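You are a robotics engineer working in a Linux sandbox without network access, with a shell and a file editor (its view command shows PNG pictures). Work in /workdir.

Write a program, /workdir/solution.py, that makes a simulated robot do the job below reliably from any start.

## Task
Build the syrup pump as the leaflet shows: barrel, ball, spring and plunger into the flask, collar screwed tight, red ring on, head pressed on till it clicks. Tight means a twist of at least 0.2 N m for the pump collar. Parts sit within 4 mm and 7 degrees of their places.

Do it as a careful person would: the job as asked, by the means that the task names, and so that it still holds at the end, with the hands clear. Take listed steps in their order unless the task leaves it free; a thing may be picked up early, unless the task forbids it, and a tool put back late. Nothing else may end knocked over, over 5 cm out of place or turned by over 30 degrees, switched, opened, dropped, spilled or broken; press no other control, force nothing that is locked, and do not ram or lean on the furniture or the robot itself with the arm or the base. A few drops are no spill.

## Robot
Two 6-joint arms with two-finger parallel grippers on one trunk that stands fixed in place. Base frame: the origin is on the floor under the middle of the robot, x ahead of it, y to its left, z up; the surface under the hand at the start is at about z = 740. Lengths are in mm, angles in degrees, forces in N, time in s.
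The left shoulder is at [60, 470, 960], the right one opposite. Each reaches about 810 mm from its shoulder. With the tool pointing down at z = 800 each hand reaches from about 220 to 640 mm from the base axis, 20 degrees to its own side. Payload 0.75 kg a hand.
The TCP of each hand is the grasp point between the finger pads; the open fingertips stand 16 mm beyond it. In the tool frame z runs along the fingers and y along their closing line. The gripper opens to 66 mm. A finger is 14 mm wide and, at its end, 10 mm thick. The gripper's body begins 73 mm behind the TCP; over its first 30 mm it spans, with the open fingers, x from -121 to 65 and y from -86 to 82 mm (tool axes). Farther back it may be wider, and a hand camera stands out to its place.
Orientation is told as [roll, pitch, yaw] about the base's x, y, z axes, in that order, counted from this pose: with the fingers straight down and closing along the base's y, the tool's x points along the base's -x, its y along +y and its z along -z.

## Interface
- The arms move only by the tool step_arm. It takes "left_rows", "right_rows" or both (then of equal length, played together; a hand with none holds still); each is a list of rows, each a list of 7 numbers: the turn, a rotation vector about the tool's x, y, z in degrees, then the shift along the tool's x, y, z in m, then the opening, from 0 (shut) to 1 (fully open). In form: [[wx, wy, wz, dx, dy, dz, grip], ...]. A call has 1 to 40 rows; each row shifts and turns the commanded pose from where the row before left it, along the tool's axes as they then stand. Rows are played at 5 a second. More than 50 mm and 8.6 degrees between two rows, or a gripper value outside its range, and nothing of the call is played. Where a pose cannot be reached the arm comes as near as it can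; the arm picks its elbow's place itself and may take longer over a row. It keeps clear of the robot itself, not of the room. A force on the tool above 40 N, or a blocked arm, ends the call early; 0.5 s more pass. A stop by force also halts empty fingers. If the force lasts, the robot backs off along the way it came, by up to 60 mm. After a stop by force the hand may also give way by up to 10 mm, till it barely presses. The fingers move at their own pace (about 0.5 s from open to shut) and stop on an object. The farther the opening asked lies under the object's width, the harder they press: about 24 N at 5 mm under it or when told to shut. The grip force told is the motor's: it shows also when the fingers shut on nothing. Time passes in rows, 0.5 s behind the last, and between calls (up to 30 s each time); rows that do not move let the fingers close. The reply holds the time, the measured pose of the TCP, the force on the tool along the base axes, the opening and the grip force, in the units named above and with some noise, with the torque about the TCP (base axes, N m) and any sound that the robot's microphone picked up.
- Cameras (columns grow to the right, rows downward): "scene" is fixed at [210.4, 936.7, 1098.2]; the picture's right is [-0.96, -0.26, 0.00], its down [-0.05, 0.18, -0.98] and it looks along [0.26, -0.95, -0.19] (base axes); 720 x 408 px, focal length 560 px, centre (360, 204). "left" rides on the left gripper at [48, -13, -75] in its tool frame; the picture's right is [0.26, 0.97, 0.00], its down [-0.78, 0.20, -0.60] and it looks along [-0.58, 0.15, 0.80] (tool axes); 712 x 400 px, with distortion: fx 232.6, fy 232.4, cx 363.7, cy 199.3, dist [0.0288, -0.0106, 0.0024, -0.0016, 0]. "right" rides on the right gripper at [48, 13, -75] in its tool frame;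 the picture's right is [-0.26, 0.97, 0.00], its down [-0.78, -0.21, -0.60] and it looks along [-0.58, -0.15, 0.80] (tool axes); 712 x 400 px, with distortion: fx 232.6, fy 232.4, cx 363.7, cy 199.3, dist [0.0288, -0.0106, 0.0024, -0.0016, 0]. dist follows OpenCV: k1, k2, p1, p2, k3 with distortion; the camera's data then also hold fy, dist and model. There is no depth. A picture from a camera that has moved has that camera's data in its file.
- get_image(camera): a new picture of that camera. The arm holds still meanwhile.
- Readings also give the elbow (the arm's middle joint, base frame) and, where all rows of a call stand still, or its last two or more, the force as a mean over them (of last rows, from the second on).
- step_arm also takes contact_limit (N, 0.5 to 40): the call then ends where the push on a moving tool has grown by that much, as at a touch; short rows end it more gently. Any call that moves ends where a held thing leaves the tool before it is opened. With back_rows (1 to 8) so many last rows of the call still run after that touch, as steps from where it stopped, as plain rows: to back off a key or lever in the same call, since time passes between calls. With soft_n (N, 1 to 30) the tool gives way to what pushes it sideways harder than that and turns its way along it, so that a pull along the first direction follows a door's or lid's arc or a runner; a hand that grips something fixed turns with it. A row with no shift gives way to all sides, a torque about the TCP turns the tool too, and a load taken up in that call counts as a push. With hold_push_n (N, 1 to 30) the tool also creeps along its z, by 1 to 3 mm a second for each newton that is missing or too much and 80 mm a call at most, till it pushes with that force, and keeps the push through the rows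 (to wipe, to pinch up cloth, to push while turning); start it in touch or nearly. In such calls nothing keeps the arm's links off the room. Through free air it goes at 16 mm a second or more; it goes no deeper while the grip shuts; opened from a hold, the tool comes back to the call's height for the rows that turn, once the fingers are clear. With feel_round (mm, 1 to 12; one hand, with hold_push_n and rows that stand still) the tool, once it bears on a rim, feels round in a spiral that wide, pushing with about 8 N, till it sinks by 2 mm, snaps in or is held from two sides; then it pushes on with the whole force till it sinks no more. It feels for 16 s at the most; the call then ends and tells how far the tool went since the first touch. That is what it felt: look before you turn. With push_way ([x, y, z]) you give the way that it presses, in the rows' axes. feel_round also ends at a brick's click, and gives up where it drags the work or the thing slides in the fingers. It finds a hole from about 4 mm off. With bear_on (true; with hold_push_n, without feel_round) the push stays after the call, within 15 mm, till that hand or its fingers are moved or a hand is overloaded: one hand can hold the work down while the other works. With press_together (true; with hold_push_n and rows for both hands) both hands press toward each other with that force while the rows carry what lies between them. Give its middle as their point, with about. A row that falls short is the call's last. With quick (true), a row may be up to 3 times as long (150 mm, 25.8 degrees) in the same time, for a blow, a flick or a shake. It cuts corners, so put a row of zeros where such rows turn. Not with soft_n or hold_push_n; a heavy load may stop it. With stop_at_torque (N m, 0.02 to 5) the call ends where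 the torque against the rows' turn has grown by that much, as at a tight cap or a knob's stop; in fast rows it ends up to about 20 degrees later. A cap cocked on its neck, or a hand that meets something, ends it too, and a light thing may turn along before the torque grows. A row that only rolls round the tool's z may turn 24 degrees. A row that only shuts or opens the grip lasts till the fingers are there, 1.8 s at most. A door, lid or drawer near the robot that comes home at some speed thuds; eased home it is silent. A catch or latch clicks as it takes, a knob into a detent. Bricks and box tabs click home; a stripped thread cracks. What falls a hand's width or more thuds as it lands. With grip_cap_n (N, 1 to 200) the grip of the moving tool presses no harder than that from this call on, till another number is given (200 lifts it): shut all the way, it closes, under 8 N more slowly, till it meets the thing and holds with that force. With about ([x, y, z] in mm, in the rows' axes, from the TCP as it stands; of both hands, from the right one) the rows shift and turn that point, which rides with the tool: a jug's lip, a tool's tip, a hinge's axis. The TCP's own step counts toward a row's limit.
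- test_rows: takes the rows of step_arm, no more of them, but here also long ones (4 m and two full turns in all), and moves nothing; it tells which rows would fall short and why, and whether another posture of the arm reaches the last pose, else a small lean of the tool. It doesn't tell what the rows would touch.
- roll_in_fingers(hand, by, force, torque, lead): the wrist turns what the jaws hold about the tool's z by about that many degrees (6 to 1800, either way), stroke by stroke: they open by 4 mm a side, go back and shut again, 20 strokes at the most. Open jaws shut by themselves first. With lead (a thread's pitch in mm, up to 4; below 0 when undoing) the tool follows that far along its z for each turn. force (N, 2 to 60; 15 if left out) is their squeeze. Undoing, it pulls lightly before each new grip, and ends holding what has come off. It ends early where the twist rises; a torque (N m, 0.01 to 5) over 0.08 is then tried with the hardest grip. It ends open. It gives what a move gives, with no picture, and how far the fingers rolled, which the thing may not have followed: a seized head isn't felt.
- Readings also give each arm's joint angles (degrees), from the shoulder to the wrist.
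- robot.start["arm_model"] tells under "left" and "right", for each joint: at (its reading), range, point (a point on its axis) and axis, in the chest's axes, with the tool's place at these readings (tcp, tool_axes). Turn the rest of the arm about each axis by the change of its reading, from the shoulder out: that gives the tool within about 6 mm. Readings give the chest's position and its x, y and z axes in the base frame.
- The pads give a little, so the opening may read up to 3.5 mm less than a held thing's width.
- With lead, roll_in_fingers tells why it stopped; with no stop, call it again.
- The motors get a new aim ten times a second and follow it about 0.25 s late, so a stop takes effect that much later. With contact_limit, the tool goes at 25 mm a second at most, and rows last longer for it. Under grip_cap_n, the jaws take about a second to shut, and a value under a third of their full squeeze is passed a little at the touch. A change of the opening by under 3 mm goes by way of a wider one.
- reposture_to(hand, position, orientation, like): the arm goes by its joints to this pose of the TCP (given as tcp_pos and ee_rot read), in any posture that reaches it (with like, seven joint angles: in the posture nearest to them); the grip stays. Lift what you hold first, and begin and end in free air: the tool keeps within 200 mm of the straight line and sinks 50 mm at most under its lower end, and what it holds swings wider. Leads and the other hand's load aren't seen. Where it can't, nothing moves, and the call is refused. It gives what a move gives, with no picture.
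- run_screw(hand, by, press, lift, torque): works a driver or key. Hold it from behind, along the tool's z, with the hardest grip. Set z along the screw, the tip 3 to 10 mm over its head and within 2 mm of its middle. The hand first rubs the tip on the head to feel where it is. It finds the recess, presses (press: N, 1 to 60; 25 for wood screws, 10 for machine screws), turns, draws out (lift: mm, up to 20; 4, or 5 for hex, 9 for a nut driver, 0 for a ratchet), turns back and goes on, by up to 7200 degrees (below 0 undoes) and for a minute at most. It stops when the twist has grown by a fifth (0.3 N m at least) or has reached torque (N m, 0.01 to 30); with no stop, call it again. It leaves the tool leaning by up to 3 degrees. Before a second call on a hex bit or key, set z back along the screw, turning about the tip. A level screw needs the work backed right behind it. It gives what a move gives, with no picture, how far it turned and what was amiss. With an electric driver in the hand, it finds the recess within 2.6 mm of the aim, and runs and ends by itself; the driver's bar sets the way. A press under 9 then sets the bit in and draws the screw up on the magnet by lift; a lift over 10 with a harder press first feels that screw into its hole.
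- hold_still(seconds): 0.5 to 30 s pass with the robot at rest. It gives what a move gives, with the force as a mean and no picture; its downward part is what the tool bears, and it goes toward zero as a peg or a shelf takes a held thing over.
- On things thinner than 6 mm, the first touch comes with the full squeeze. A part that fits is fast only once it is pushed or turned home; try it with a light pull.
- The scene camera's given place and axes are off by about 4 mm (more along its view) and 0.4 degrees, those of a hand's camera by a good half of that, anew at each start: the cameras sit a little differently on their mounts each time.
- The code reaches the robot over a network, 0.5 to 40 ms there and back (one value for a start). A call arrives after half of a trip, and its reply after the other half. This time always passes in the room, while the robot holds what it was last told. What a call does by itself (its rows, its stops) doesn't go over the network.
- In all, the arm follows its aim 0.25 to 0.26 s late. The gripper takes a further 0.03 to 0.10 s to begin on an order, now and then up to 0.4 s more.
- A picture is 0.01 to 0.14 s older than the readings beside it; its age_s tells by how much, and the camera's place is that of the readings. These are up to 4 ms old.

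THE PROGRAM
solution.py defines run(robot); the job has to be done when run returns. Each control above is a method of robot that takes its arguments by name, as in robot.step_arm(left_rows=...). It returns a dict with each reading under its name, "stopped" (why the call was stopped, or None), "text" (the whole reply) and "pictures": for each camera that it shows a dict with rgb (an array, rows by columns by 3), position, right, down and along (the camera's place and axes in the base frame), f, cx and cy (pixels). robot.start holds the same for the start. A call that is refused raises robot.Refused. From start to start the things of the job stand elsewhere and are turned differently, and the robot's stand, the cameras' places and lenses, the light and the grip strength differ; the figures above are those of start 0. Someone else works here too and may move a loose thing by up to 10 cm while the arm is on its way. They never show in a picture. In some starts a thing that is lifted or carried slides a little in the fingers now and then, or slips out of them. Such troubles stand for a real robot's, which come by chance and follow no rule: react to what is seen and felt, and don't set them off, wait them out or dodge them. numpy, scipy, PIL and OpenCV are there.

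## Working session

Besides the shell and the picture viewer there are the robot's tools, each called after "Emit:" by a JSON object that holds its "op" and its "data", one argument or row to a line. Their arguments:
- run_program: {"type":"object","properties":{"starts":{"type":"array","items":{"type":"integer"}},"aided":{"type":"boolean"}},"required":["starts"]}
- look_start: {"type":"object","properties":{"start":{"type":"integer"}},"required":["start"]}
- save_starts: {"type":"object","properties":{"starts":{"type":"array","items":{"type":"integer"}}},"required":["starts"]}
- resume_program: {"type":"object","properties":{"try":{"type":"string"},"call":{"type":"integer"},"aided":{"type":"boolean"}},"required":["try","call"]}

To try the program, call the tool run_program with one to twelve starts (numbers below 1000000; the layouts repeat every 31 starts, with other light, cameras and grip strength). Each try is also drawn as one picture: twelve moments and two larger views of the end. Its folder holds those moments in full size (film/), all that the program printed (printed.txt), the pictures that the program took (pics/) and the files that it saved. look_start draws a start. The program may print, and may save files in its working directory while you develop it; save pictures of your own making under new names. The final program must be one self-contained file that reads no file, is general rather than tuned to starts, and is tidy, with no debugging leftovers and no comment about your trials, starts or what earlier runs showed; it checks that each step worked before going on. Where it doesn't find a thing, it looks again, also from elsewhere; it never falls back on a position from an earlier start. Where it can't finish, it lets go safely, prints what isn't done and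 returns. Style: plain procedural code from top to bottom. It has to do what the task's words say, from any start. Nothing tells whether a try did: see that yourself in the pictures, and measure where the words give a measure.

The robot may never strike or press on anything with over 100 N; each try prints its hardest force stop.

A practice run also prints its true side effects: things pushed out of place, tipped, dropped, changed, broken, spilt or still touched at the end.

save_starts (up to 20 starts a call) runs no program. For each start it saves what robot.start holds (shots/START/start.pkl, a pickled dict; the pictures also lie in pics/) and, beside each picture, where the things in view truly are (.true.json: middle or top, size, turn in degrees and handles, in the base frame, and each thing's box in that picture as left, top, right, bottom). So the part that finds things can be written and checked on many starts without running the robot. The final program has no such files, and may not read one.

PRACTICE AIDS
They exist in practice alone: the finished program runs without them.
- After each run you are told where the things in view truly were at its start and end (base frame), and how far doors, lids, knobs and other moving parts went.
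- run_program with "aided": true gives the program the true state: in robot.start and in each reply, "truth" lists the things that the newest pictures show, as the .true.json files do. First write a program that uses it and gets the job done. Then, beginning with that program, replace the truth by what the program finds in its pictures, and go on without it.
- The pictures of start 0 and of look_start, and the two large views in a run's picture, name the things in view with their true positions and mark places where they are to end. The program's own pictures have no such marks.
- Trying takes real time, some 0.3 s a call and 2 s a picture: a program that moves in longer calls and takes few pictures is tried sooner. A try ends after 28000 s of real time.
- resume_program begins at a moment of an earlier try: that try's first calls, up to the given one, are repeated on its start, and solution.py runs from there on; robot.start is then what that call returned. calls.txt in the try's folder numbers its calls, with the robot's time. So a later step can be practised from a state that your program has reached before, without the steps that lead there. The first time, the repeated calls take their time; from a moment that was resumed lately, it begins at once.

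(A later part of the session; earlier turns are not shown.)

View /workdir/tmp/a.png

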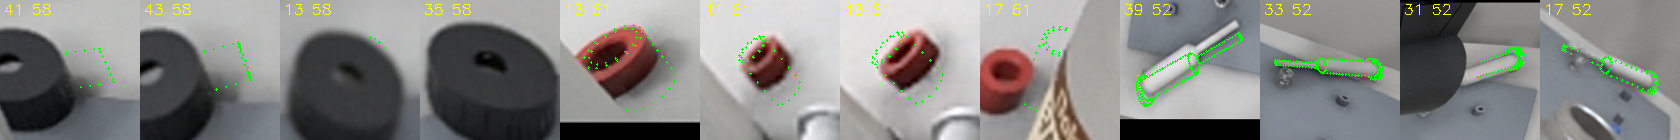

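```bash
cd /workdir && ls -la . src exp tmp | head -150 && wc -l src/*.py exp/lib.py && cat src/10_core.py
```

```text
.:
total 124
drwxr-xr-x 10 agent agent  4096 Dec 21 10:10 .
drwxr-xr-x 22 root  root   4096 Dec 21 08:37 ..
drwxr-xr-x  2 agent agent  4096 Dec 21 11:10 __pycache__
-rwxr-xr-x  1 agent agent   138 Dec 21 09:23 build.sh
-rw-r--r--  1 agent agent  1172 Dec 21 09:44 dev_wrap.py
-rw-r--r--  1 agent agent  4179 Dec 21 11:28 devlib.py
drwxr-xr-x  2 agent agent  4096 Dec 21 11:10 exp
-rw-r--r--  1 agent agent   715 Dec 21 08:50 mont.py
drwxr-xr-x  2 agent agent  4096 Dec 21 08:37 pics
-rwxr-xr-x  1 agent agent   141 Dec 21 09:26 py
drwxr-xr-x 61 agent agent  4096 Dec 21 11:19 runs
-rw-r--r--  1 agent agent   955 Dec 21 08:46 sheet.py
drwxr-xr-x 33 agent agent  4096 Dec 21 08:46 shots
-rw-r--r--  1 agent agent 56556 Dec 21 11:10 solution.py
drwxr-xr-x  2 agent agent  4096 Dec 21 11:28 src
drwxr-xr-x  3 agent agent  4096 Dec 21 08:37 start0
drwxr-xr-x  3 agent agent  4096 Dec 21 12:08 tmp

exp:
total 88
drwxr-xr-x  2 agent agent  4096 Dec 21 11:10 .
drwxr-xr-x 10 agent agent  4096 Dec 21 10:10 ..
-rw-r--r--  1 agent agent  2161 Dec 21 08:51 base.py
-rw-r--r--  1 agent agent  1265 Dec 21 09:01 cam.py
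-rw-r--r--  1 agent agent   823 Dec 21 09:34 e1.py
-rw-r--r--  1 agent agent  1472 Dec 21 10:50 e10.py
-rw-r--r--  1 agent agent   903 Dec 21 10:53 e11.py
-rw-r--r--  1 agent agent  2222 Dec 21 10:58 e12.py
-rw-r--r--  1 agent agent   940 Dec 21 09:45 e2.py
-rw-r--r--  1 agent agent    36 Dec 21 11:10 e20.py
-rw-r--r--  1 agent agent   949 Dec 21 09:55 e3.py
-rw-r--r--  1 agent agent  1323 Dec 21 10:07 e4.py
-rw-r--r--  1 agent agent  1607 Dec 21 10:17 e5.py
-rw-r--r--  1 agent agent  2084 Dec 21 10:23 e6.py
-rw-r--r--  1 agent agent   838 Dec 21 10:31 e7.py
-rw-r--r--  1 agent agent  1180 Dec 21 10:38 e8.py
-rw-r--r--  1 agent agent   875 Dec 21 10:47 e9.py
-rw-r--r--  1 agent agent  1553 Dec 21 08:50 kin.py
-rw-r--r--  1 agent agent 11384 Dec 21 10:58 lib.py
-rw-r--r--  1 agent agent   884 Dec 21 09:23 survey.py

src:
total 84
drwxr-xr-x  2 agent agent  4096 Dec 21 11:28 .
drwxr-xr-x 10 agent agent  4096 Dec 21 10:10 ..
-rw-r--r--  1 agent agent 12314 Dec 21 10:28 10_core.py
-rw-r--r--  1 agent agent  3021 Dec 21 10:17 15_shapes.py
-rw-r--r--  1 agent agent  6512 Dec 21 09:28 20_camera.py
-rw-r--r--  1 agent agent  5762 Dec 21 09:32 30_calibrate.py
-rw-r--r--  1 agent agent  8529 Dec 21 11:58 40_outline.py
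-rw-r--r--  1 agent agent  4328 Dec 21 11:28 50_room.py
-rw-r--r--  1 agent agent  2424 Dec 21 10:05 55_travel.py
-rw-r--r--  1 agent agent  3723 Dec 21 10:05 60_grasp.py
-rw-r--r--  1 agent agent 12168 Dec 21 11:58 65_find.py

tmp:
total 331936
drwxr-xr-x  3 agent agent      4096 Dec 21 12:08 .
drwxr-xr-x 10 agent agent      4096 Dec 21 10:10 ..
-rw-r--r--  1 agent agent 262834476 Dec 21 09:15 V.pkl
-rw-r--r--  1 agent agent    288264 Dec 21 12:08 a.png
-rw-r--r--  1 agent agent    416309 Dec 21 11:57 b.png
-rw-r--r--  1 agent agent       904 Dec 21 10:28 calls.py
-rw-r--r--  1 agent agent      1305 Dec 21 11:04 cover.py
-rw-r--r--  1 agent agent       775 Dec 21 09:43 crops.py
-rw-r--r--  1 agent agent        80 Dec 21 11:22 d0.py
-rw-r--r--  1 agent agent       175 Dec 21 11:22 d1.py
-rw-r--r--  1 agent agent       836 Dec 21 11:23 d2.py
-rw-r--r--  1 agent agent      1110 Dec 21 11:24 d3.py
-rw-r--r--  1 agent agent      1566 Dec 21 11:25 d4.py
-rw-r--r--  1 agent agent      1743 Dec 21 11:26 d5.py
drwxr-xr-x  2 agent agent      4096 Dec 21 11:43 ds
-rw-r--r--  1 agent agent      1201 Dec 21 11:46 f1.py
-rw-r--r--  1 agent agent       617 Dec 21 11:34 f2.py
-rw-r--r--  1 agent agent       395 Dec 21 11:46 f3.py
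-rw-r--r--  1 agent agent       965 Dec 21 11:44 f4.py
-rw-r--r--  1 agent agent      1494 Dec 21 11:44 f5.py
-rw-r--r--  1 agent agent       836 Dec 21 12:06 f6.py
-rw-r--r--  1 agent agent       966 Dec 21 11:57 f7.py
-rw-r--r--  1 agent agent      5880 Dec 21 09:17 fing.pkl
-rw-r--r--  1 agent agent      1880 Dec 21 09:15 fing.py
-rw-r--r--  1 agent agent      2839 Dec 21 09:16 fing2.py
-rw-r--r--  1 agent agent      1753 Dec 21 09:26 fing3.py
-rw-r--r--  1 agent agent    878986 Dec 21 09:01 fit1.pkl
-rw-r--r--  1 agent agent      3820 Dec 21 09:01 fit1.py
-rw-r--r--  1 agent agent      2319 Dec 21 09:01 fit2.py
-rw-r--r--  1 agent agent      2541 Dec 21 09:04 fit3.py
-rw-r--r--  1 agent agent      2539 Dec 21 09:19 fit4.py
-rw-r--r--  1 agent agent    147008 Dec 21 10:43 fric.npy
-rw-r--r--  1 agent agent      1556 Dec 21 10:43 fric.py
-rw-r--r--  1 agent agent       995 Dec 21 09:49 hand.py
-rw-r--r--  1 agent agent       921 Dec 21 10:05 lay.py
-rw-r--r--  1 agent agent      3692 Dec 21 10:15 lay.txt
-rw-r--r--  1 agent agent       317 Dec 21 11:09 leaf.py
-rw-r--r--  1 agent agent       380 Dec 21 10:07 notes.py
-rw-r--r--  1 agent agent      1520 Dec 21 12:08 o1.txt
-rw-r--r--  1 agent agent      1429 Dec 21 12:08 o2.txt
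-rw-r--r--  1 agent agent      3355 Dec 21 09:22 plan_survey.py
-rw-r--r--  1 agent agent      2182 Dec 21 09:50 prof.py
-rw-r--r--  1 agent agent   2726443 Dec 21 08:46 sheet_left_0.png
-rw-r--r--  1 agent agent   2713386 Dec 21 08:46 sheet_left_1.png
-rw-r--r--  1 agent agent   2670098 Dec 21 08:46 sheet_left_2.png
-rw-r--r--  1 agent agent   2399517 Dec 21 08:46 sheet_left_3.png
-rw-r--r--  1 agent agent   2576245 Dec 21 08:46 sheet_right_0.png
-rw-r--r--  1 agent agent   2506951 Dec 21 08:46 sheet_right_1.png
-rw-r--r--  1 agent agent   2517845 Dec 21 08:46 sheet_right_2.png
-rw-r--r--  1 agent agent   2183861 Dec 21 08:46 sheet_right_3.png
-rw-r--r--  1 agent agent   2959778 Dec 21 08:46 sheet_scene_0.png
-rw-r--r--  1 agent agent   2943758 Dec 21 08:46 sheet_scene_1.png
-rw-r--r--  1 agent agent   2933230 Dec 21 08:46 sheet_scene_2.png
-rw-r--r--  1 agent agent   2652101 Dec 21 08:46 sheet_scene_3.png
-rw-r--r--  1 agent agent  43294891 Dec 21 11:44 spring.pkl
-rw-r--r--  1 agent agent      2530 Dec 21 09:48 state_s13.pkl
-rw-r--r--  1 agent agent      4312 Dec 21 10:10 state_s13b.pkl
-rw-r--r--  1 agent agent      4369 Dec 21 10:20 state_s13c.pkl
-rw-r--r--  1 agent agent      4408 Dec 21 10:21 state_s13d.pkl
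-rw-r--r--  1 agent agent      3948 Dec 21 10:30 state_s13e.pkl
-rw-r--r--  1 agent agent      3982 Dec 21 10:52 state_s13f.pkl
-rw-r--r--  1 agent agent      4182 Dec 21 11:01 state_s13g.pkl
-rw-r--r--  1 agent agent      4021 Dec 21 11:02 state_s13h.pkl
-rw-r--r--  1 agent agent       921 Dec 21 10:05 t.py
-rw-r--r--  1 agent agent      1352 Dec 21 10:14 t1.py
-rw-r--r--  1 agent agent       281 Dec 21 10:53 t2.py
-rw-r--r--  1 agent agent      1369 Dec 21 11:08 t3.py
  329 src/10_core.py
   62 src/15_shapes.py
  144 src/20_camera.py
  115 src/30_calibrate.py
  167 src/40_outline.py
  102 src/50_room.py
   54 src/55_travel.py
   85 src/60_grasp.py
  241 src/65_find.py
  160 exp/lib.py
 1459 total
"""Builds the syrup pump: barrel, ball, spring, plunger, collar, ring and head go onto the flask.

Lengths are in mm, angles in degrees. A pose is a pair (place, axes) in the base frame.
"""
import cv2
import numpy as np
from scipy import ndimage
from scipy.spatial.transform import Rotation

HANDS = ("left", "right")
SIDE = {"left": 1, "right": -1}
UP = np.array([0.0, 0.0, 1.0])
TABLE_Z, BOARD_Z = 740.0, 748.0
FULL_OPEN = 66.0

STATE = {}


class Trouble(Exception):
    """A step did not work out."""


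# ---------------------------------------------------------------- geometry

def unit(v):
    v = np.asarray(v, float)
    return v / (np.linalg.norm(v, axis=-1, keepdims=True) + 1e-12)


def turn(vector):
    return Rotation.from_rotvec(vector, degrees=True).as_matrix()


def turn_of(axes):
    return Rotation.from_matrix(axes).as_rotvec(degrees=True)


def about_y(angle):
    c, s = np.cos(np.radians(angle)), np.sin(np.radians(angle))
    return np.array([[c, 0, s], [0, 1, 0], [-s, 0, c]])


def about_z(angle):
    c, s = np.cos(np.radians(angle)), np.sin(np.radians(angle))
    return np.array([[c, -s, 0], [s, c, 0], [0, 0, 1]])


def heading(angle):
    return about_z(angle)[:, 0]


def bearing(v):
    return np.degrees(np.arctan2(v[1], v[0]))


def wrap(angle):
    return (angle + 180) % 360 - 180


def angle_between(a, b):
    return np.degrees(np.arccos(np.clip(unit(a) @ unit(b), -1, 1)))


def frame_on(axis):
    """Axes whose z is the given direction."""
    z = unit(axis)
    x = unit(np.cross([0, 1, 0] if abs(z[1]) < 0.9 else [1, 0, 0], z))
    return np.column_stack([x, np.cross(z, x), z])


def chain(outer, inner):
    return outer[0] + outer[1] @ inner[0], outer[1] @ inner[1]


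def relative(outer, pose):
    return (pose[0] - outer[0]) @ outer[1], outer[1].T @ pose[1]


def carry(pose, points):
    return pose[0] + np.asarray(points, float) @ pose[1].T


def moved(pose, shift):
    return pose[0] + shift, pose[1]


def solve(misfit, x, spread, scale, rounds=4, noise=0.5):
    """Robust least squares. The unknowns are expected at zero, give or take their spread.

    Returns the unknowns, the misfits left and the unknowns' covariance.
    """
    x, spread = np.array(x, float), np.array(spread, float)
    for _ in range(rounds):
        errors = misfit(x)
        slopes = np.array([(misfit(x + 1e-3 * step) - errors) * 1e3 for step in np.eye(len(x))])
        step = np.zeros(len(x))
        for _ in range(4):
            weighted = slopes / (1 + ((errors + step @ slopes) / scale) ** 2) / noise ** 2
            normal = weighted @ slopes.T + np.diag(spread ** -2)
            step = -np.linalg.solve(normal, weighted @ errors + x / spread ** 2)
        x = x + step
    return x, misfit(x), np.linalg.inv(normal)


# ---------------------------------------------------------------- the arms' kinematics

UPPER_ARM = np.array([59.55, 0.0, 300.0])
FOREARM, WRIST_TO_TCP = 300.0, 199.8
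TOOL_DOWN = np.diag([-1.0, 1.0, -1.0])
JOINT_LOW = np.array([-60, -60, 20, -160, 14, -168])
JOINT_HIGH = np.array([130, 69.5, 160, 160, 120, 168])


def shoulder(hand):
    return np.array([60.0, 470.0 * SIDE[hand], 960.0])


def links(hand, q):
    """The elbow, the wrist, the tool's axes and the six joint axes."""
    s = SIDE[hand]
    waist = about_z(-s * q[0])
    fore = waist @ about_y(q[1] + q[2])
    rolled = fore @ about_z(-s * q[3])
    tool = rolled @ about_y(q[4]) @ about_z(-s * q[5])
    elbow = shoulder(hand) + waist @ about_y(q[1]) @ UPPER_ARM
    axes = np.array([-s * UP, waist[:, 1], waist[:, 1], -s * fore[:, 2], rolled[:, 1], -s * tool[:, 2]])
    return elbow, elbow + FOREARM * fore[:, 2], tool, axes


def forward(hand, q):
    _, wrist, tool, _ = links(hand, q)
    return wrist + WRIST_TO_TCP * tool[:, 2], tool


def inverse(hand, place, axes):
    """The joint angles for a pose; out of reach, those of the stretched arm."""
    s = SIDE[hand]
    wrist = place - WRIST_TO_TCP * axes[:, 2] - shoulder(hand)
    upper = np.linalg.norm(UPPER_ARM)
    crook = np.arctan2(UPPER_ARM[0], UPPER_ARM[2])
    bend = np.arccos(np.clip((wrist @ wrist - upper ** 2 - FOREARM ** 2) / (2 * upper * FOREARM), -1, 1))
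    lean = np.arctan2(np.hypot(*wrist[:2]), wrist[2])
    lean -= np.arctan2(FOREARM * np.sin(bend), upper + FOREARM * np.cos(bend))
    q = np.degrees([-s * np.arctan2(wrist[1], wrist[0]), lean - crook, bend + crook])
    m = (about_z(-s * q[0]) @ about_y(q[1] + q[2])).T @ axes
    return np.r_[q, np.degrees([-s * np.arctan2(m[1, 2], m[0, 2]), np.arccos(np.clip(m[2, 2], -1, 1)),
                                -s * np.arctan2(m[2, 1], -m[2, 0])])]


def weight_torque(hand, q):
    """The torque of the arm's own weight on each joint, N m."""
    elbow, wrist, tool, axes = links(hand, q)
    base = shoulder(hand)
    points = np.array([base, base, elbow, wrist, wrist, wrist])
    centres = np.array([(base + elbow) / 2, 0.45 * elbow + 0.55 * wrist, wrist + tool @ [-10, 0, 90]])
    carried = np.array([[0.8, 0.7, 0.9]] * 2 + [[0, 0.7, 0.9]] + [[0, 0, 0.9]] * 3)
    moment = carried @ centres - carried.sum(1)[:, None] * points
    return 0.00981 * (moment[:, 0] * axes[:, 1] - moment[:, 1] * axes[:, 0])


def joint_error(hand, q):
    """What the joints truly stand beyond their readings."""
    arm = STATE[hand]
    return arm["offsets"] + arm["flex"] * (weight_torque(hand, q) - [0, 7, 3.8, 0, 0, 0])


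def true_pose(hand, q):
    return forward(hand, q + joint_error(hand, q))


def joints_for(hand, place, axes):
    """The readings at which the tool truly has this pose."""
    q = inverse(hand, place, axes)
    return q - joint_error(hand, q)


def joint_margin(q):
    return min((q - JOINT_LOW).min(), (JOINT_HIGH - q).min())


def sag_and_drag(hand, q):
    """How far each joint hangs beyond its command, and how far friction makes it trail."""
    load = weight_torque(hand, q)
    sag = [0, 0.35, 0, 0, -0.15, 0] + load * [0, 0.1, 0.17, 0.4, 0.3, 0]
    return sag, np.array([0.27, 0.13 * abs(load[1]), 0.45, 0.25, 0.2, 0.4])


# ---------------------------------------------------------------- moving

def take_reply(reply):
    STATE["reply"] = reply
    for hand in HANDS:
        axes = Rotation.from_euler("xyz", reply[hand + "_ee_rot"], degrees=True).as_matrix() @ TOOL_DOWN
        STATE[hand]["q"] = inverse(hand, np.array(reply[hand + "_tcp_pos"], float), axes)
        STATE[hand]["width"] = reply[hand + "_grip_width"]
    return reply


def begin(robot):
    STATE.clear()
    STATE.update(robot=robot, things={})
    for hand in HANDS:
        STATE[hand] = {"offsets": np.zeros(6), "flex": np.zeros(6), "mount": np.zeros(6), "grip": FULL_OPEN,
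                       "holds": None}
    take_reply(robot.start)
    for hand in HANDS:
        STATE[hand]["command"] = STATE[hand]["q"].copy()


def tool_pose(hand):
    return true_pose(hand, STATE[hand]["q"])


def play(hand, commands, **options):
    """Sends joint commands, one a row. Returns why the arm was stopped, if it was."""
    arm = STATE[hand]
    rows = []
    place, axes = forward(hand, arm["command"])
    for q in commands:
        goal, goal_axes = forward(hand, q)
        spin = turn_of(axes.T @ goal_axes)
        count = int(max(np.linalg.norm(goal - place) / 48, np.linalg.norm(spin) / 8.4)) + 1
        for k in range(count):
            shift = (axes @ turn(spin * k / count)).T @ (goal - place) / count / 1000
            rows.append([float(v) for v in (*(spin / count), *shift, arm["grip"] / FULL_OPEN)])
        place, axes = goal, goal_axes
    arm["command"] = np.array(commands[-1])
    for k in range(0, len(rows), 40):
        reply = take_reply(STATE["robot"].step_arm(**{hand + "_rows": rows[k:k + 40]}, **options))
        if reply["stopped"] or "out of reach" in reply["text"]:
            lose_command(hand)
            return reply["stopped"] or "out of reach"
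    return None


def lose_command(hand):
    """After a move that the robot steered itself, the command is only known roughly."""
    arm = STATE[hand]
    arm["command"] = arm["q"] - sag_and_drag(hand, arm["q"])[0]
    arm["lost"] = True


def renew_command(hand):
    """In free air, gives the arm an absolute command at the place where it stands."""
    arm = STATE[hand]
    command = arm["q"] - sag_and_drag(hand, arm["q"])[0]
    place, axes = forward(hand, command)
    angles = Rotation.from_matrix(axes @ TOOL_DOWN).as_euler("xyz", degrees=True)
    try:
        take_reply(STATE["robot"].reposture_to(hand=hand, position=place.tolist(), orientation=angles.tolist(),
                                               like=np.insert(command, 2, 0).tolist()))
    except STATE["robot"].Refused:
        return
    arm["command"], arm["lost"] = command, False


def follow(hand, path, **options):
    """Leads the joints along a list of readings, making up for sag and friction."""
    commands, last, way = [], STATE[hand]["q"].copy(), np.zeros(6)
    for q in path:
        shifted = abs(q - last) > 0.08
        way[shifted] = np.sign(q - last)[shifted]
        last[shifted] = q[shifted]
        sag, drag = sag_and_drag(hand, q)
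        commands.append(q - sag + way * drag)
    return play(hand, commands, **options)


def joint_path(hand, start, goal, step=35.0):
    """Readings along a move by the joints, gentle at its ends."""
    rough = [forward(hand, start + (goal - start) * t) for t in np.linspace(0, 1, 7)]
    length = sum(max(np.linalg.norm(b[0] - a[0]) / step, np.linalg.norm(turn_of(a[1].T @ b[1])) / 7)
                 for a, b in zip(rough, rough[1:]))
    shares = np.cumsum([0.5] + [1.0] * int(length) + [0.5, 0.2])
    return [start + (goal - start) * t for t in shares / shares[-1]]


def straight_path(hand, start, goal, step=10.0):
    """Readings along a straight move between two true poses."""
    spin = turn_of(start[1].T @ goal[1])
    count = int(max(np.linalg.norm(goal[0] - start[0]) / step, np.linalg.norm(spin) / 5)) + 1
    return [joints_for(hand, start[0] + (goal[0] - start[0]) * t, start[1] @ turn(spin * t))
            for t in np.arange(1, count + 1) / count]


def move_joints(hand, goal, step=35.0):
    return follow(hand, joint_path(hand, STATE[hand]["q"], np.asarray(goal, float), step))


def move_straight(hand, pose, step=10.0, **options):
    return follow(hand, straight_path(hand, tool_pose(hand), pose, step), **options)


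def joint_levers(hand, q, point):
    """How a point that rides with the tool moves for a degree at each joint."""
    here = carry(true_pose(hand, q), point)
    return np.column_stack([(carry(true_pose(hand, q + 0.01 * e), point) - here) * 100 for e in np.eye(6)])


def settle(hand, pose, point=(0, 0, 10), level=0.8, height=1.5, tries=8):
    """Works a point of the tool to where this pose has it, against friction. Returns what is left to go."""
    arm = STATE[hand]
    goal, aim = joints_for(hand, *pose), carry(pose, point)
    extra = np.zeros(6)
    for _ in range(tries):
        miss = aim - carry(tool_pose(hand), point)
        if np.hypot(*miss[:2]) < level and abs(miss[2]) < height or np.linalg.norm(miss) > 12:
            break
        step = np.where(abs(goal - arm["q"]) > [0.35, 0.6, 0.7, 1.2, 1.2, 1.0], goal - arm["q"], 0)
        levers = joint_levers(hand, arm["q"], point)
        weights = np.array([1, 1, 1 if abs(miss[2]) > height else 0.1])
        freedom = np.array([0.15, 0.5 if abs(miss[2]) > height else 0.02, 0.15, 1, 1, 0.01])
        scaled = weights[:, None] * levers * freedom
        step += freedom * np.linalg.solve(scaled.T @ scaled + 0.1 * np.eye(6), scaled.T @ (weights * (miss - levers @ step)))
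        way = np.sign(step) * (abs(step) * np.linalg.norm(levers, axis=0) > 0.25) + np.sign(step) * (abs(step) > 0.9)
        way = np.sign(way)
        extra = np.where(way * extra > 0, extra, 0)
        sag, drag = sag_and_drag(hand, arm["q"])
        wanted = arm["q"] + step
        if play(hand, [np.where(way != 0, wanted - sag + 0.8 * way * drag + extra, arm["command"])]):
            break
        extra = np.clip(extra + 0.7 * (wanted - arm["q"]) * (way != 0), -0.6, 0.6)
    return aim - carry(tool_pose(hand), point)


def set_grip(hand, width, **options):
    STATE[hand]["grip"] = float(np.clip(width, 0, FULL_OPEN))
    play(hand, [STATE[hand]["command"]] * 2, **options)
    return STATE[hand]["width"]
```

```bash
cd /workdir && cat src/15_shapes.py src/20_camera.py src/30_calibrate.py
```

```text
# ---------------------------------------------------------------- the parts' shapes

def turned(*corners):
    """A solid turned about z, from the corners (radius, height) of its section, counter-clockwise."""
    return np.array(corners, float), (np.zeros(3), np.eye(3))


def rod(start, end, radius):
    along = np.subtract(end, start)
    length = np.linalg.norm(along)
    return turned((0, 0), (radius, 0), (radius, length), (0, length))[0], (np.array(start, float), frame_on(along))


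SHAPES = {
    "flask": [turned((0, 0), (47.5, 0), (47.5, 98), (45.1, 108), (37.5, 119), (16.7, 132), (16.7, 150), (12.5, 150),
                     (12.5, 100), (0, 100))],
    "barrel": [turned((0, 0), (4, 0), (4, 60), (11.75, 68), (11.75, 135), (16, 135), (16, 138), (10.4, 138),
                      (9, 136.5), (9, 72), (0, 72))],
    "ball": [turned(*[(6 * np.sin(a), 6 - 6 * np.cos(a)) for a in np.linspace(0, np.pi, 13)])],
    "spring": [turned((6.3, 0), (7.6, 0), (7.6, 30), (6.3, 30))],
    "plunger": [turned((0, 0), (8.5, 0), (8.5, 10.5), (5, 10.5), (5, 73), (4, 74), (0, 74))],
    "collar": [turned((18, 0), (21.5, 0), (21.5, 20), (5.65, 20), (5.65, 17), (18, 17))],
    "ring": [turned((5.7, 0), (11, 0), (11, 13), (5.7, 13))],
    "head": [turned((5.3, 0), (11, 0), (11, 17), (16, 17), (16, 27), (14, 29), (0, 29), (0, 12), (5.3, 12)),
             rod((14, 0, 21.5), (47, 0, 20.8), 3.75), rod((46, 0, 21.3), (52.5, 0, 10.3), 3.7)],
}
HEIGHT = {name: solids[0][0][:, 1].max() for name, solids in SHAPES.items()}


def solids_of(name, pose):
    return [(profile, chain(pose, local)) for profile, local in SHAPES[name]]


def inside_profile(profile, r, z):
    a, b = profile, np.roll(profile, -1, 0)
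    a, b = a[a[:, 1] != b[:, 1]], b[a[:, 1] != b[:, 1]]
    share = (z[..., None] - a[:, 1]) / (b[:, 1] - a[:, 1])
    return ((share >= 0) & (share < 1) & (r[..., None] < a[:, 0] + share * (b[:, 0] - a[:, 0]))).sum(-1) % 2 == 1


def distance_to(solid, points):
    """How far each point is from the solid; below zero inside it."""
    profile, (place, axes) = solid
    local = (points - place) @ axes
    spots = np.column_stack([np.hypot(local[:, 0], local[:, 1]), local[:, 2]])
    steps = np.roll(profile, -1, 0) - profile
    offsets = spots[:, None] - profile
    shares = np.clip((offsets * steps).sum(2) / (steps * steps).sum(1), 0, 1)
    distance = np.linalg.norm(offsets - shares[..., None] * steps, axis=2).min(1)
    return np.where(inside_profile(profile, *spots.T), -distance, distance)


def surface_points(solids, spacing):
    points = []
    for profile, pose in solids:
        for a, b in zip(profile, np.roll(profile, -1, 0)):
            for r, z in np.linspace(a, b, int(np.linalg.norm(b - a) / spacing) + 1, endpoint=False):
                angles = np.linspace(0, 2 * np.pi, 4 * int(np.ceil(1.6 * r / spacing)) or 1, endpoint=False)
                points.append(carry(pose, np.column_stack([r * np.cos(angles), r * np.sin(angles), z + 0 * angles])))
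    return np.vstack(points)

# ---------------------------------------------------------------- the hand cameras

LEFT_CAMERA_PLACE = np.array([47.8, -12.7, -74.85])
LEFT_CAMERA_AXES = Rotation.from_matrix(np.array([[0.2558, 0.9667, 0.0], [-0.776, 0.2054, -0.5965],
                                                  [-0.5766, 0.1526, 0.8026]]).T).as_matrix()


def camera_in_tool(hand):
    mirror = np.array([1, SIDE[hand], 1])
    axes = mirror[:, None] * LEFT_CAMERA_AXES * [SIDE[hand], 1, 1]
    mount = STATE[hand]["mount"]
    return LEFT_CAMERA_PLACE * mirror + mount[:3], turn(mount[3:]) @ axes


def camera_pose(hand, q):
    place, axes = true_pose(hand, q)
    offset, twist = camera_in_tool(hand)
    return place + axes @ offset, axes @ twist


def project(view, points, pose=None):
    place, axes = view["pose"] if pose is None else pose
    lens = view["lens"]
    seen = (np.asarray(points, float) - place) @ axes
    depth = np.maximum(seen[..., 2], 0.01)
    x, y = seen[..., 0] / depth, seen[..., 1] / depth
    k1, k2, p1, p2 = lens["dist"][:4]
    r2 = np.minimum(x * x + y * y, 4.2)
    gain = 1 + k1 * r2 + k2 * r2 * r2
    near = r2 < 4.2
    return np.stack([lens["f"] * (x * gain + near * (2 * p1 * x * y + p2 * (r2 + 2 * x * x))) + lens["cx"],
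                     lens["fy"] * (y * gain + near * (p1 * (r2 + 2 * y * y) + 2 * p2 * x * y)) + lens["cy"]], -1)


def rays(view, pixels):
    """Directions of pixels in the camera's own axes."""
    lens = view["lens"]
    pixels = np.asarray(pixels, float)
    a, b = (pixels[..., 0] - lens["cx"]) / lens["f"], (pixels[..., 1] - lens["cy"]) / lens["fy"]
    k1, k2, p1, p2 = lens["dist"][:4]
    x, y = a, b
    for _ in range(8):
        r2 = np.minimum(x * x + y * y, 4.2)
        gain = 1 + k1 * r2 + k2 * r2 * r2
        x, y = (a - 2 * p1 * x * y - p2 * (r2 + 2 * x * x)) / gain, (b - p1 * (r2 + 2 * y * y) - 2 * p2 * x * y) / gain
    return np.stack([x, y, np.ones_like(x)], -1)


def on_plane(pose, directions, height):
    d = directions @ pose[1].T
    return pose[0] + d * ((height - pose[0][2]) / np.minimum(d[..., 2], -1e-3))[..., None]


def sample(image, pixels):
    """The picture's values at these pixels; zero outside it."""
    flat = np.clip(np.asarray(pixels, np.float32).reshape(-1, 2), -9999, 9999)
    padded = np.zeros(((len(flat) // 1024 + 1) * 1024, 2), np.float32)
    padded[:len(flat)] = flat
    values = cv2.remap(image, padded.reshape(-1, 1024, 2), None, cv2.INTER_LINEAR, borderMode=cv2.BORDER_CONSTANT)
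    return values.reshape((-1,) + image.shape[2:])[:len(flat)].reshape(np.shape(pixels)[:-1] + image.shape[2:])


def blur(image, sigma):
    return cv2.GaussianBlur(image.astype(np.float32), (0, 0), sigma)


def make_view(hand, picture):
    arm = STATE[hand]
    return {"hand": hand, "rgb": np.asarray(picture["rgb"], np.float32), "q": arm["q"].copy(), "width": arm["width"],
            "lens": {key: picture[key] for key in ("f", "fy", "cx", "cy", "dist")}, "pose": camera_pose(hand, arm["q"])}


def look(hand):
    return make_view(hand, STATE["robot"].get_image(camera=hand)["pictures"][hand])


# One finger in the tool's axes, y counted from its pad: the corners of the tip, and the far ends of the
# two long edges that the camera sees. FINGER_PIECES are convex pieces that together cover the finger.
FINGER_EDGES = np.array([[8.77, 0.33, 17.34], [-1.13, -0.08, 16.29], [20.04, 26.13, -39.86], [-28.84, 7.68, -60.23]])
FINGER_PIECES = [np.vstack([FINGER_EDGES, [19, 8, -60]]),
                 np.array([[17.2 + 10.5 * np.cos(a), y, -49 + 10.5 * np.sin(a)]
                           for a in np.radians(np.arange(-90, 91, 30)) for y in (6.5, 27.5)]),
                 np.array([[x, y, z] for x, z in ((19.7, -48), (19.7, -75), (-29, -60), (-29, -72)) for y in (7, 27.5)])]


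def on_finger(points, width, side):
    return (points + [0, width / 2, 0]) * [1, side, 1]


def fill_hull(mask, pixels, value):
    corners = cv2.convexHull(np.clip(pixels * 16, -60000, 60000).astype(np.int32))
    cv2.fillConvexPoly(mask, corners, value, shift=4)


def free_of_fingers(view):
    """1 where the picture shows something other than the hand's own fingers."""
    if "free" not in view:
        mask = np.ones(view["rgb"].shape[:2], np.uint8)
        for side in (-1, 1):
            for piece in FINGER_PIECES:
                points = on_finger(piece, view["width"], side)
                fill_hull(mask, project(view, points, camera_in_tool(view["hand"])), 0)
        view["free"] = cv2.erode(mask, np.ones((7, 7)), borderValue=1).astype(np.float32)
    return view["free"]


def whitened(view):
    """The picture divided by the colour of the table top."""
    if "white" not in view:
        rows, columns = view["rgb"].shape[:2]
        grid = np.stack(np.meshgrid(np.arange(4, columns, 8), np.arange(4, rows, 8)), -1).reshape(-1, 2)
        x, y, _ = on_plane(view["pose"], rays(view, grid), TABLE_Z).T
        free = sample(free_of_fingers(view), grid) > 0.5
        table = free & (x > 240) & (x < 740) & (y > -400) & (y < 480)
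        colours = sample(view["rgb"], grid[table if table.sum() > 60 else free])
        light = colours.sum(1)
        low, high = np.percentile(light, [82, 96])
        view["white"] = view["rgb"] / np.median(colours[(light >= low) & (light <= high)], 0).astype(np.float32)
    return view["white"]


def step_along(image, pixels, normals, reach, sign=1):
    """Looks along each normal for the steepest rise (sign -1: fall, 0: either). Returns offsets and heights."""
    spots = np.arange(-reach - 1.5, reach + 1.6, 0.5)
    values = sample(image, pixels[:, None] + normals[:, None] * spots[None, :, None])
    rise = values[:, 4:] - values[:, :-4]
    if rise.ndim == 3:
        rise = np.linalg.norm(rise, axis=2) / np.sqrt(3)
    else:
        sign = np.broadcast_to(sign, len(pixels))[:, None]
        rise = np.where(sign == 0, abs(rise), rise * sign)
    rows = np.arange(len(pixels))
    best = (rise[:, 1:-1] * (1 - 0.4 * (spots[3:-3] / reach) ** 2)).argmax(1) + 1
    before, peak, after = rise[rows, best - 1], rise[rows, best], rise[rows, best + 1]
    fine = np.clip(0.25 * (before - after) / np.minimum(before - 2 * peak + after, -1e-6), -0.5, 0.5)
    return spots[best + 2] + fine, np.where((peak >= before) & (peak >= after), peak, 0)


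def normals_of(view, points, tangents, pose=None):
    pixels = project(view, points, pose)
    along = unit(project(view, points + 0.1 * tangents, pose) - pixels)
    return pixels, np.column_stack([-along[:, 1], along[:, 0]])


# ---------------------------------------------------------------- calibration

BOARD_HALF = np.array([160.0, 135.0])
USUAL_FLEX = np.array([0, 0.01, 0.08, 0, 0.05, 0])


def finger_outline(width):
    points, tangents = [], []
    for side in (-1, 1):
        for a, b, shares in ((0, 2, np.linspace(0.08, 0.6, 10)), (1, 0, np.linspace(0.25, 0.75, 4)),
                             (3, 1, np.linspace(0.15, 0.95, 12))):
            edge = FINGER_EDGES[b] - FINGER_EDGES[a]
            points.append(on_finger(FINGER_EDGES[a] + shares[:, None] * edge, width, side))
            tangents.append(np.tile(-side * unit(edge) * [1, side, 1], (len(shares), 1)))
    return np.vstack(points), np.vstack(tangents)


def calibrate_mount(hand, views):
    """Finds how the camera sits on the hand from the outline of the open fingers."""
    arm = STATE[hand]
    greys = [blur(view["rgb"].mean(2), 0.6) for view in views]
    for reach in (16, 10, 6, 3, 2):
        marks = []
        for view, grey in zip(views, greys):
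            points, tangents = finger_outline(view["width"])
            pixels, normals = normals_of(view, points, tangents, camera_in_tool(hand))
            light = np.percentile(grey[:120], 75)
            offsets, heights = step_along(np.minimum(grey, 0.5 * light) if reach > 3 else grey, pixels, normals, reach)
            good = heights > 0.1 * light
            marks.append((view, points[good], (pixels + normals * offsets[:, None])[good], normals[good]))

        def misfit(mount):
            arm["mount"] = mount
            pose = camera_in_tool(hand)
            return np.concatenate([((project(view, points, pose) - seen) * normals).sum(1)
                                   for view, points, seen, normals in marks])

        arm["mount"] = solve(misfit, arm["mount"], [4, 4, 4, 0.35, 0.35, 0.35], max(0.4, reach / 6), 2)[0]


def board_colour(view):
    """True where the picture has the blue-grey of the parts board."""
    white = blur(whitened(view), 1.2) + 0.02
    tint = np.log(white[..., 2] / white[..., 0])
    return (tint > 0.065) & (tint < 0.3) & (white[..., 1] > 0.3) & (white[..., 1] < 0.95) & (free_of_fingers(view) > 0)


def board_rim(view):
    """Pixels at which the board meets the lighter table, with their outward normals."""
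    mask = cv2.morphologyEx(board_colour(view).astype(np.uint8), cv2.MORPH_OPEN, np.ones((5, 5)))
    contours = [c[:, 0].astype(float) for c in cv2.findContours(mask, cv2.RETR_EXTERNAL, cv2.CHAIN_APPROX_NONE)[0]
                if cv2.contourArea(c) > 800]
    if not contours:
        return np.zeros((0, 2)), np.zeros((0, 2))
    pixels = np.vstack([c[::5] for c in contours])
    along = unit(np.vstack([(np.roll(c, -7, 0) - np.roll(c, 7, 0))[::5] for c in contours]))
    normals = np.column_stack([-along[:, 1], along[:, 0]])
    red = blur(whitened(view)[..., 0], 0.7)
    offsets, heights = step_along(red, pixels, normals, 4)
    pixels = pixels + normals * offsets[:, None]
    good = (heights > 0.08) & (sample(red, pixels + 4 * normals) > 1.12 * sample(red, pixels - 4 * normals))
    for way in (-5, 5):
        good &= sample(free_of_fingers(view), pixels + way * normals) > 0.99
    return pixels[good], normals[good]


def rough_board(views):
    xs, ys = np.arange(180, 760, 4.0), np.arange(-460, 240, 4.0)
    grid = np.stack(np.meshgrid(xs, ys, [BOARD_Z], indexing="ij"), -1)[:, :, 0]
    votes = sum(2 * sample(board_colour(view).astype(np.float32), project(view, grid))
                - sample(free_of_fingers(view), project(view, grid)) for view in views)
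    fit = ndimage.uniform_filter(np.clip(votes / 2, -1, 1), (BOARD_HALF / 2).astype(int), mode="constant", cval=-1)
    if fit.max() < 0.2:
        raise Trouble("the parts board is not to be seen")
    i, j = np.unravel_index(fit.argmax(), fit.shape)
    return np.array([xs[i], ys[j], 0.0])


def rim_misfit(pose, directions, nudged):
    """How far, in pixels, the seen rim lies off the nearest side of the board."""
    board = STATE["board"]
    axes = about_z(board[2])[:2, :2]
    eye = (pose[0][:2] - board[:2]) @ axes
    rows = np.arange(len(directions))
    spots = (on_plane(pose, directions, BOARD_Z)[:, :2] - board[:2]) @ axes
    outward = (on_plane(pose, nudged, BOARD_Z)[:, :2] - board[:2]) @ axes - spots
    axis = (abs(abs(spots) - BOARD_HALF)).argmin(1)
    side = np.sign(spots[rows, axis])
    facing = side * eye[axis] > BOARD_HALF[axis]
    deeper = (pose[0][2] - TABLE_Z) / (pose[0][2] - BOARD_Z)
    place = eye[axis] + (spots[rows, axis] - eye[axis]) * np.where(facing, deeper, 1)
    return (side * place - BOARD_HALF[axis]) / np.maximum(side * outward[rows, axis], 0.5)


def calibrate_joints(views):
    """Finds the joints' errors and the board's place that make all views of the board's rim agree."""
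    board = rough_board(views)
    rims = [(view, rays(view, pixels), rays(view, pixels + normals))
            for view in views for pixels, normals in [board_rim(view)] if len(pixels)]
    spread = np.r_[np.tile([1, 0.7, 0.7, 2.5, 1.5, 2.5, 0.05, 0.1, 0.1, 0.1, 0.5], 2), 100, 100, 10]

    def misfit(x):
        for hand, part in zip(HANDS, (x[:10], x[11:21])):
            STATE[hand]["offsets"], STATE[hand]["flex"] = part[:6], np.r_[0, part[6:], 0] + USUAL_FLEX
        STATE["board"] = board + x[22:]
        return np.concatenate([rim_misfit(camera_pose(view["hand"], view["q"]), seen, nudged)
                               + x[10 if view["hand"] == "left" else 21] for view, seen, nudged in rims])

    x = np.zeros(len(spread))
    for scale in (12, 4, 1.2, 0.5):
        x, errors, _ = solve(misfit, x, spread, scale, 3, max(scale, 1.5))
    for view in views:
        view["pose"] = camera_pose(view["hand"], view["q"])
    return np.median(abs(errors))
```

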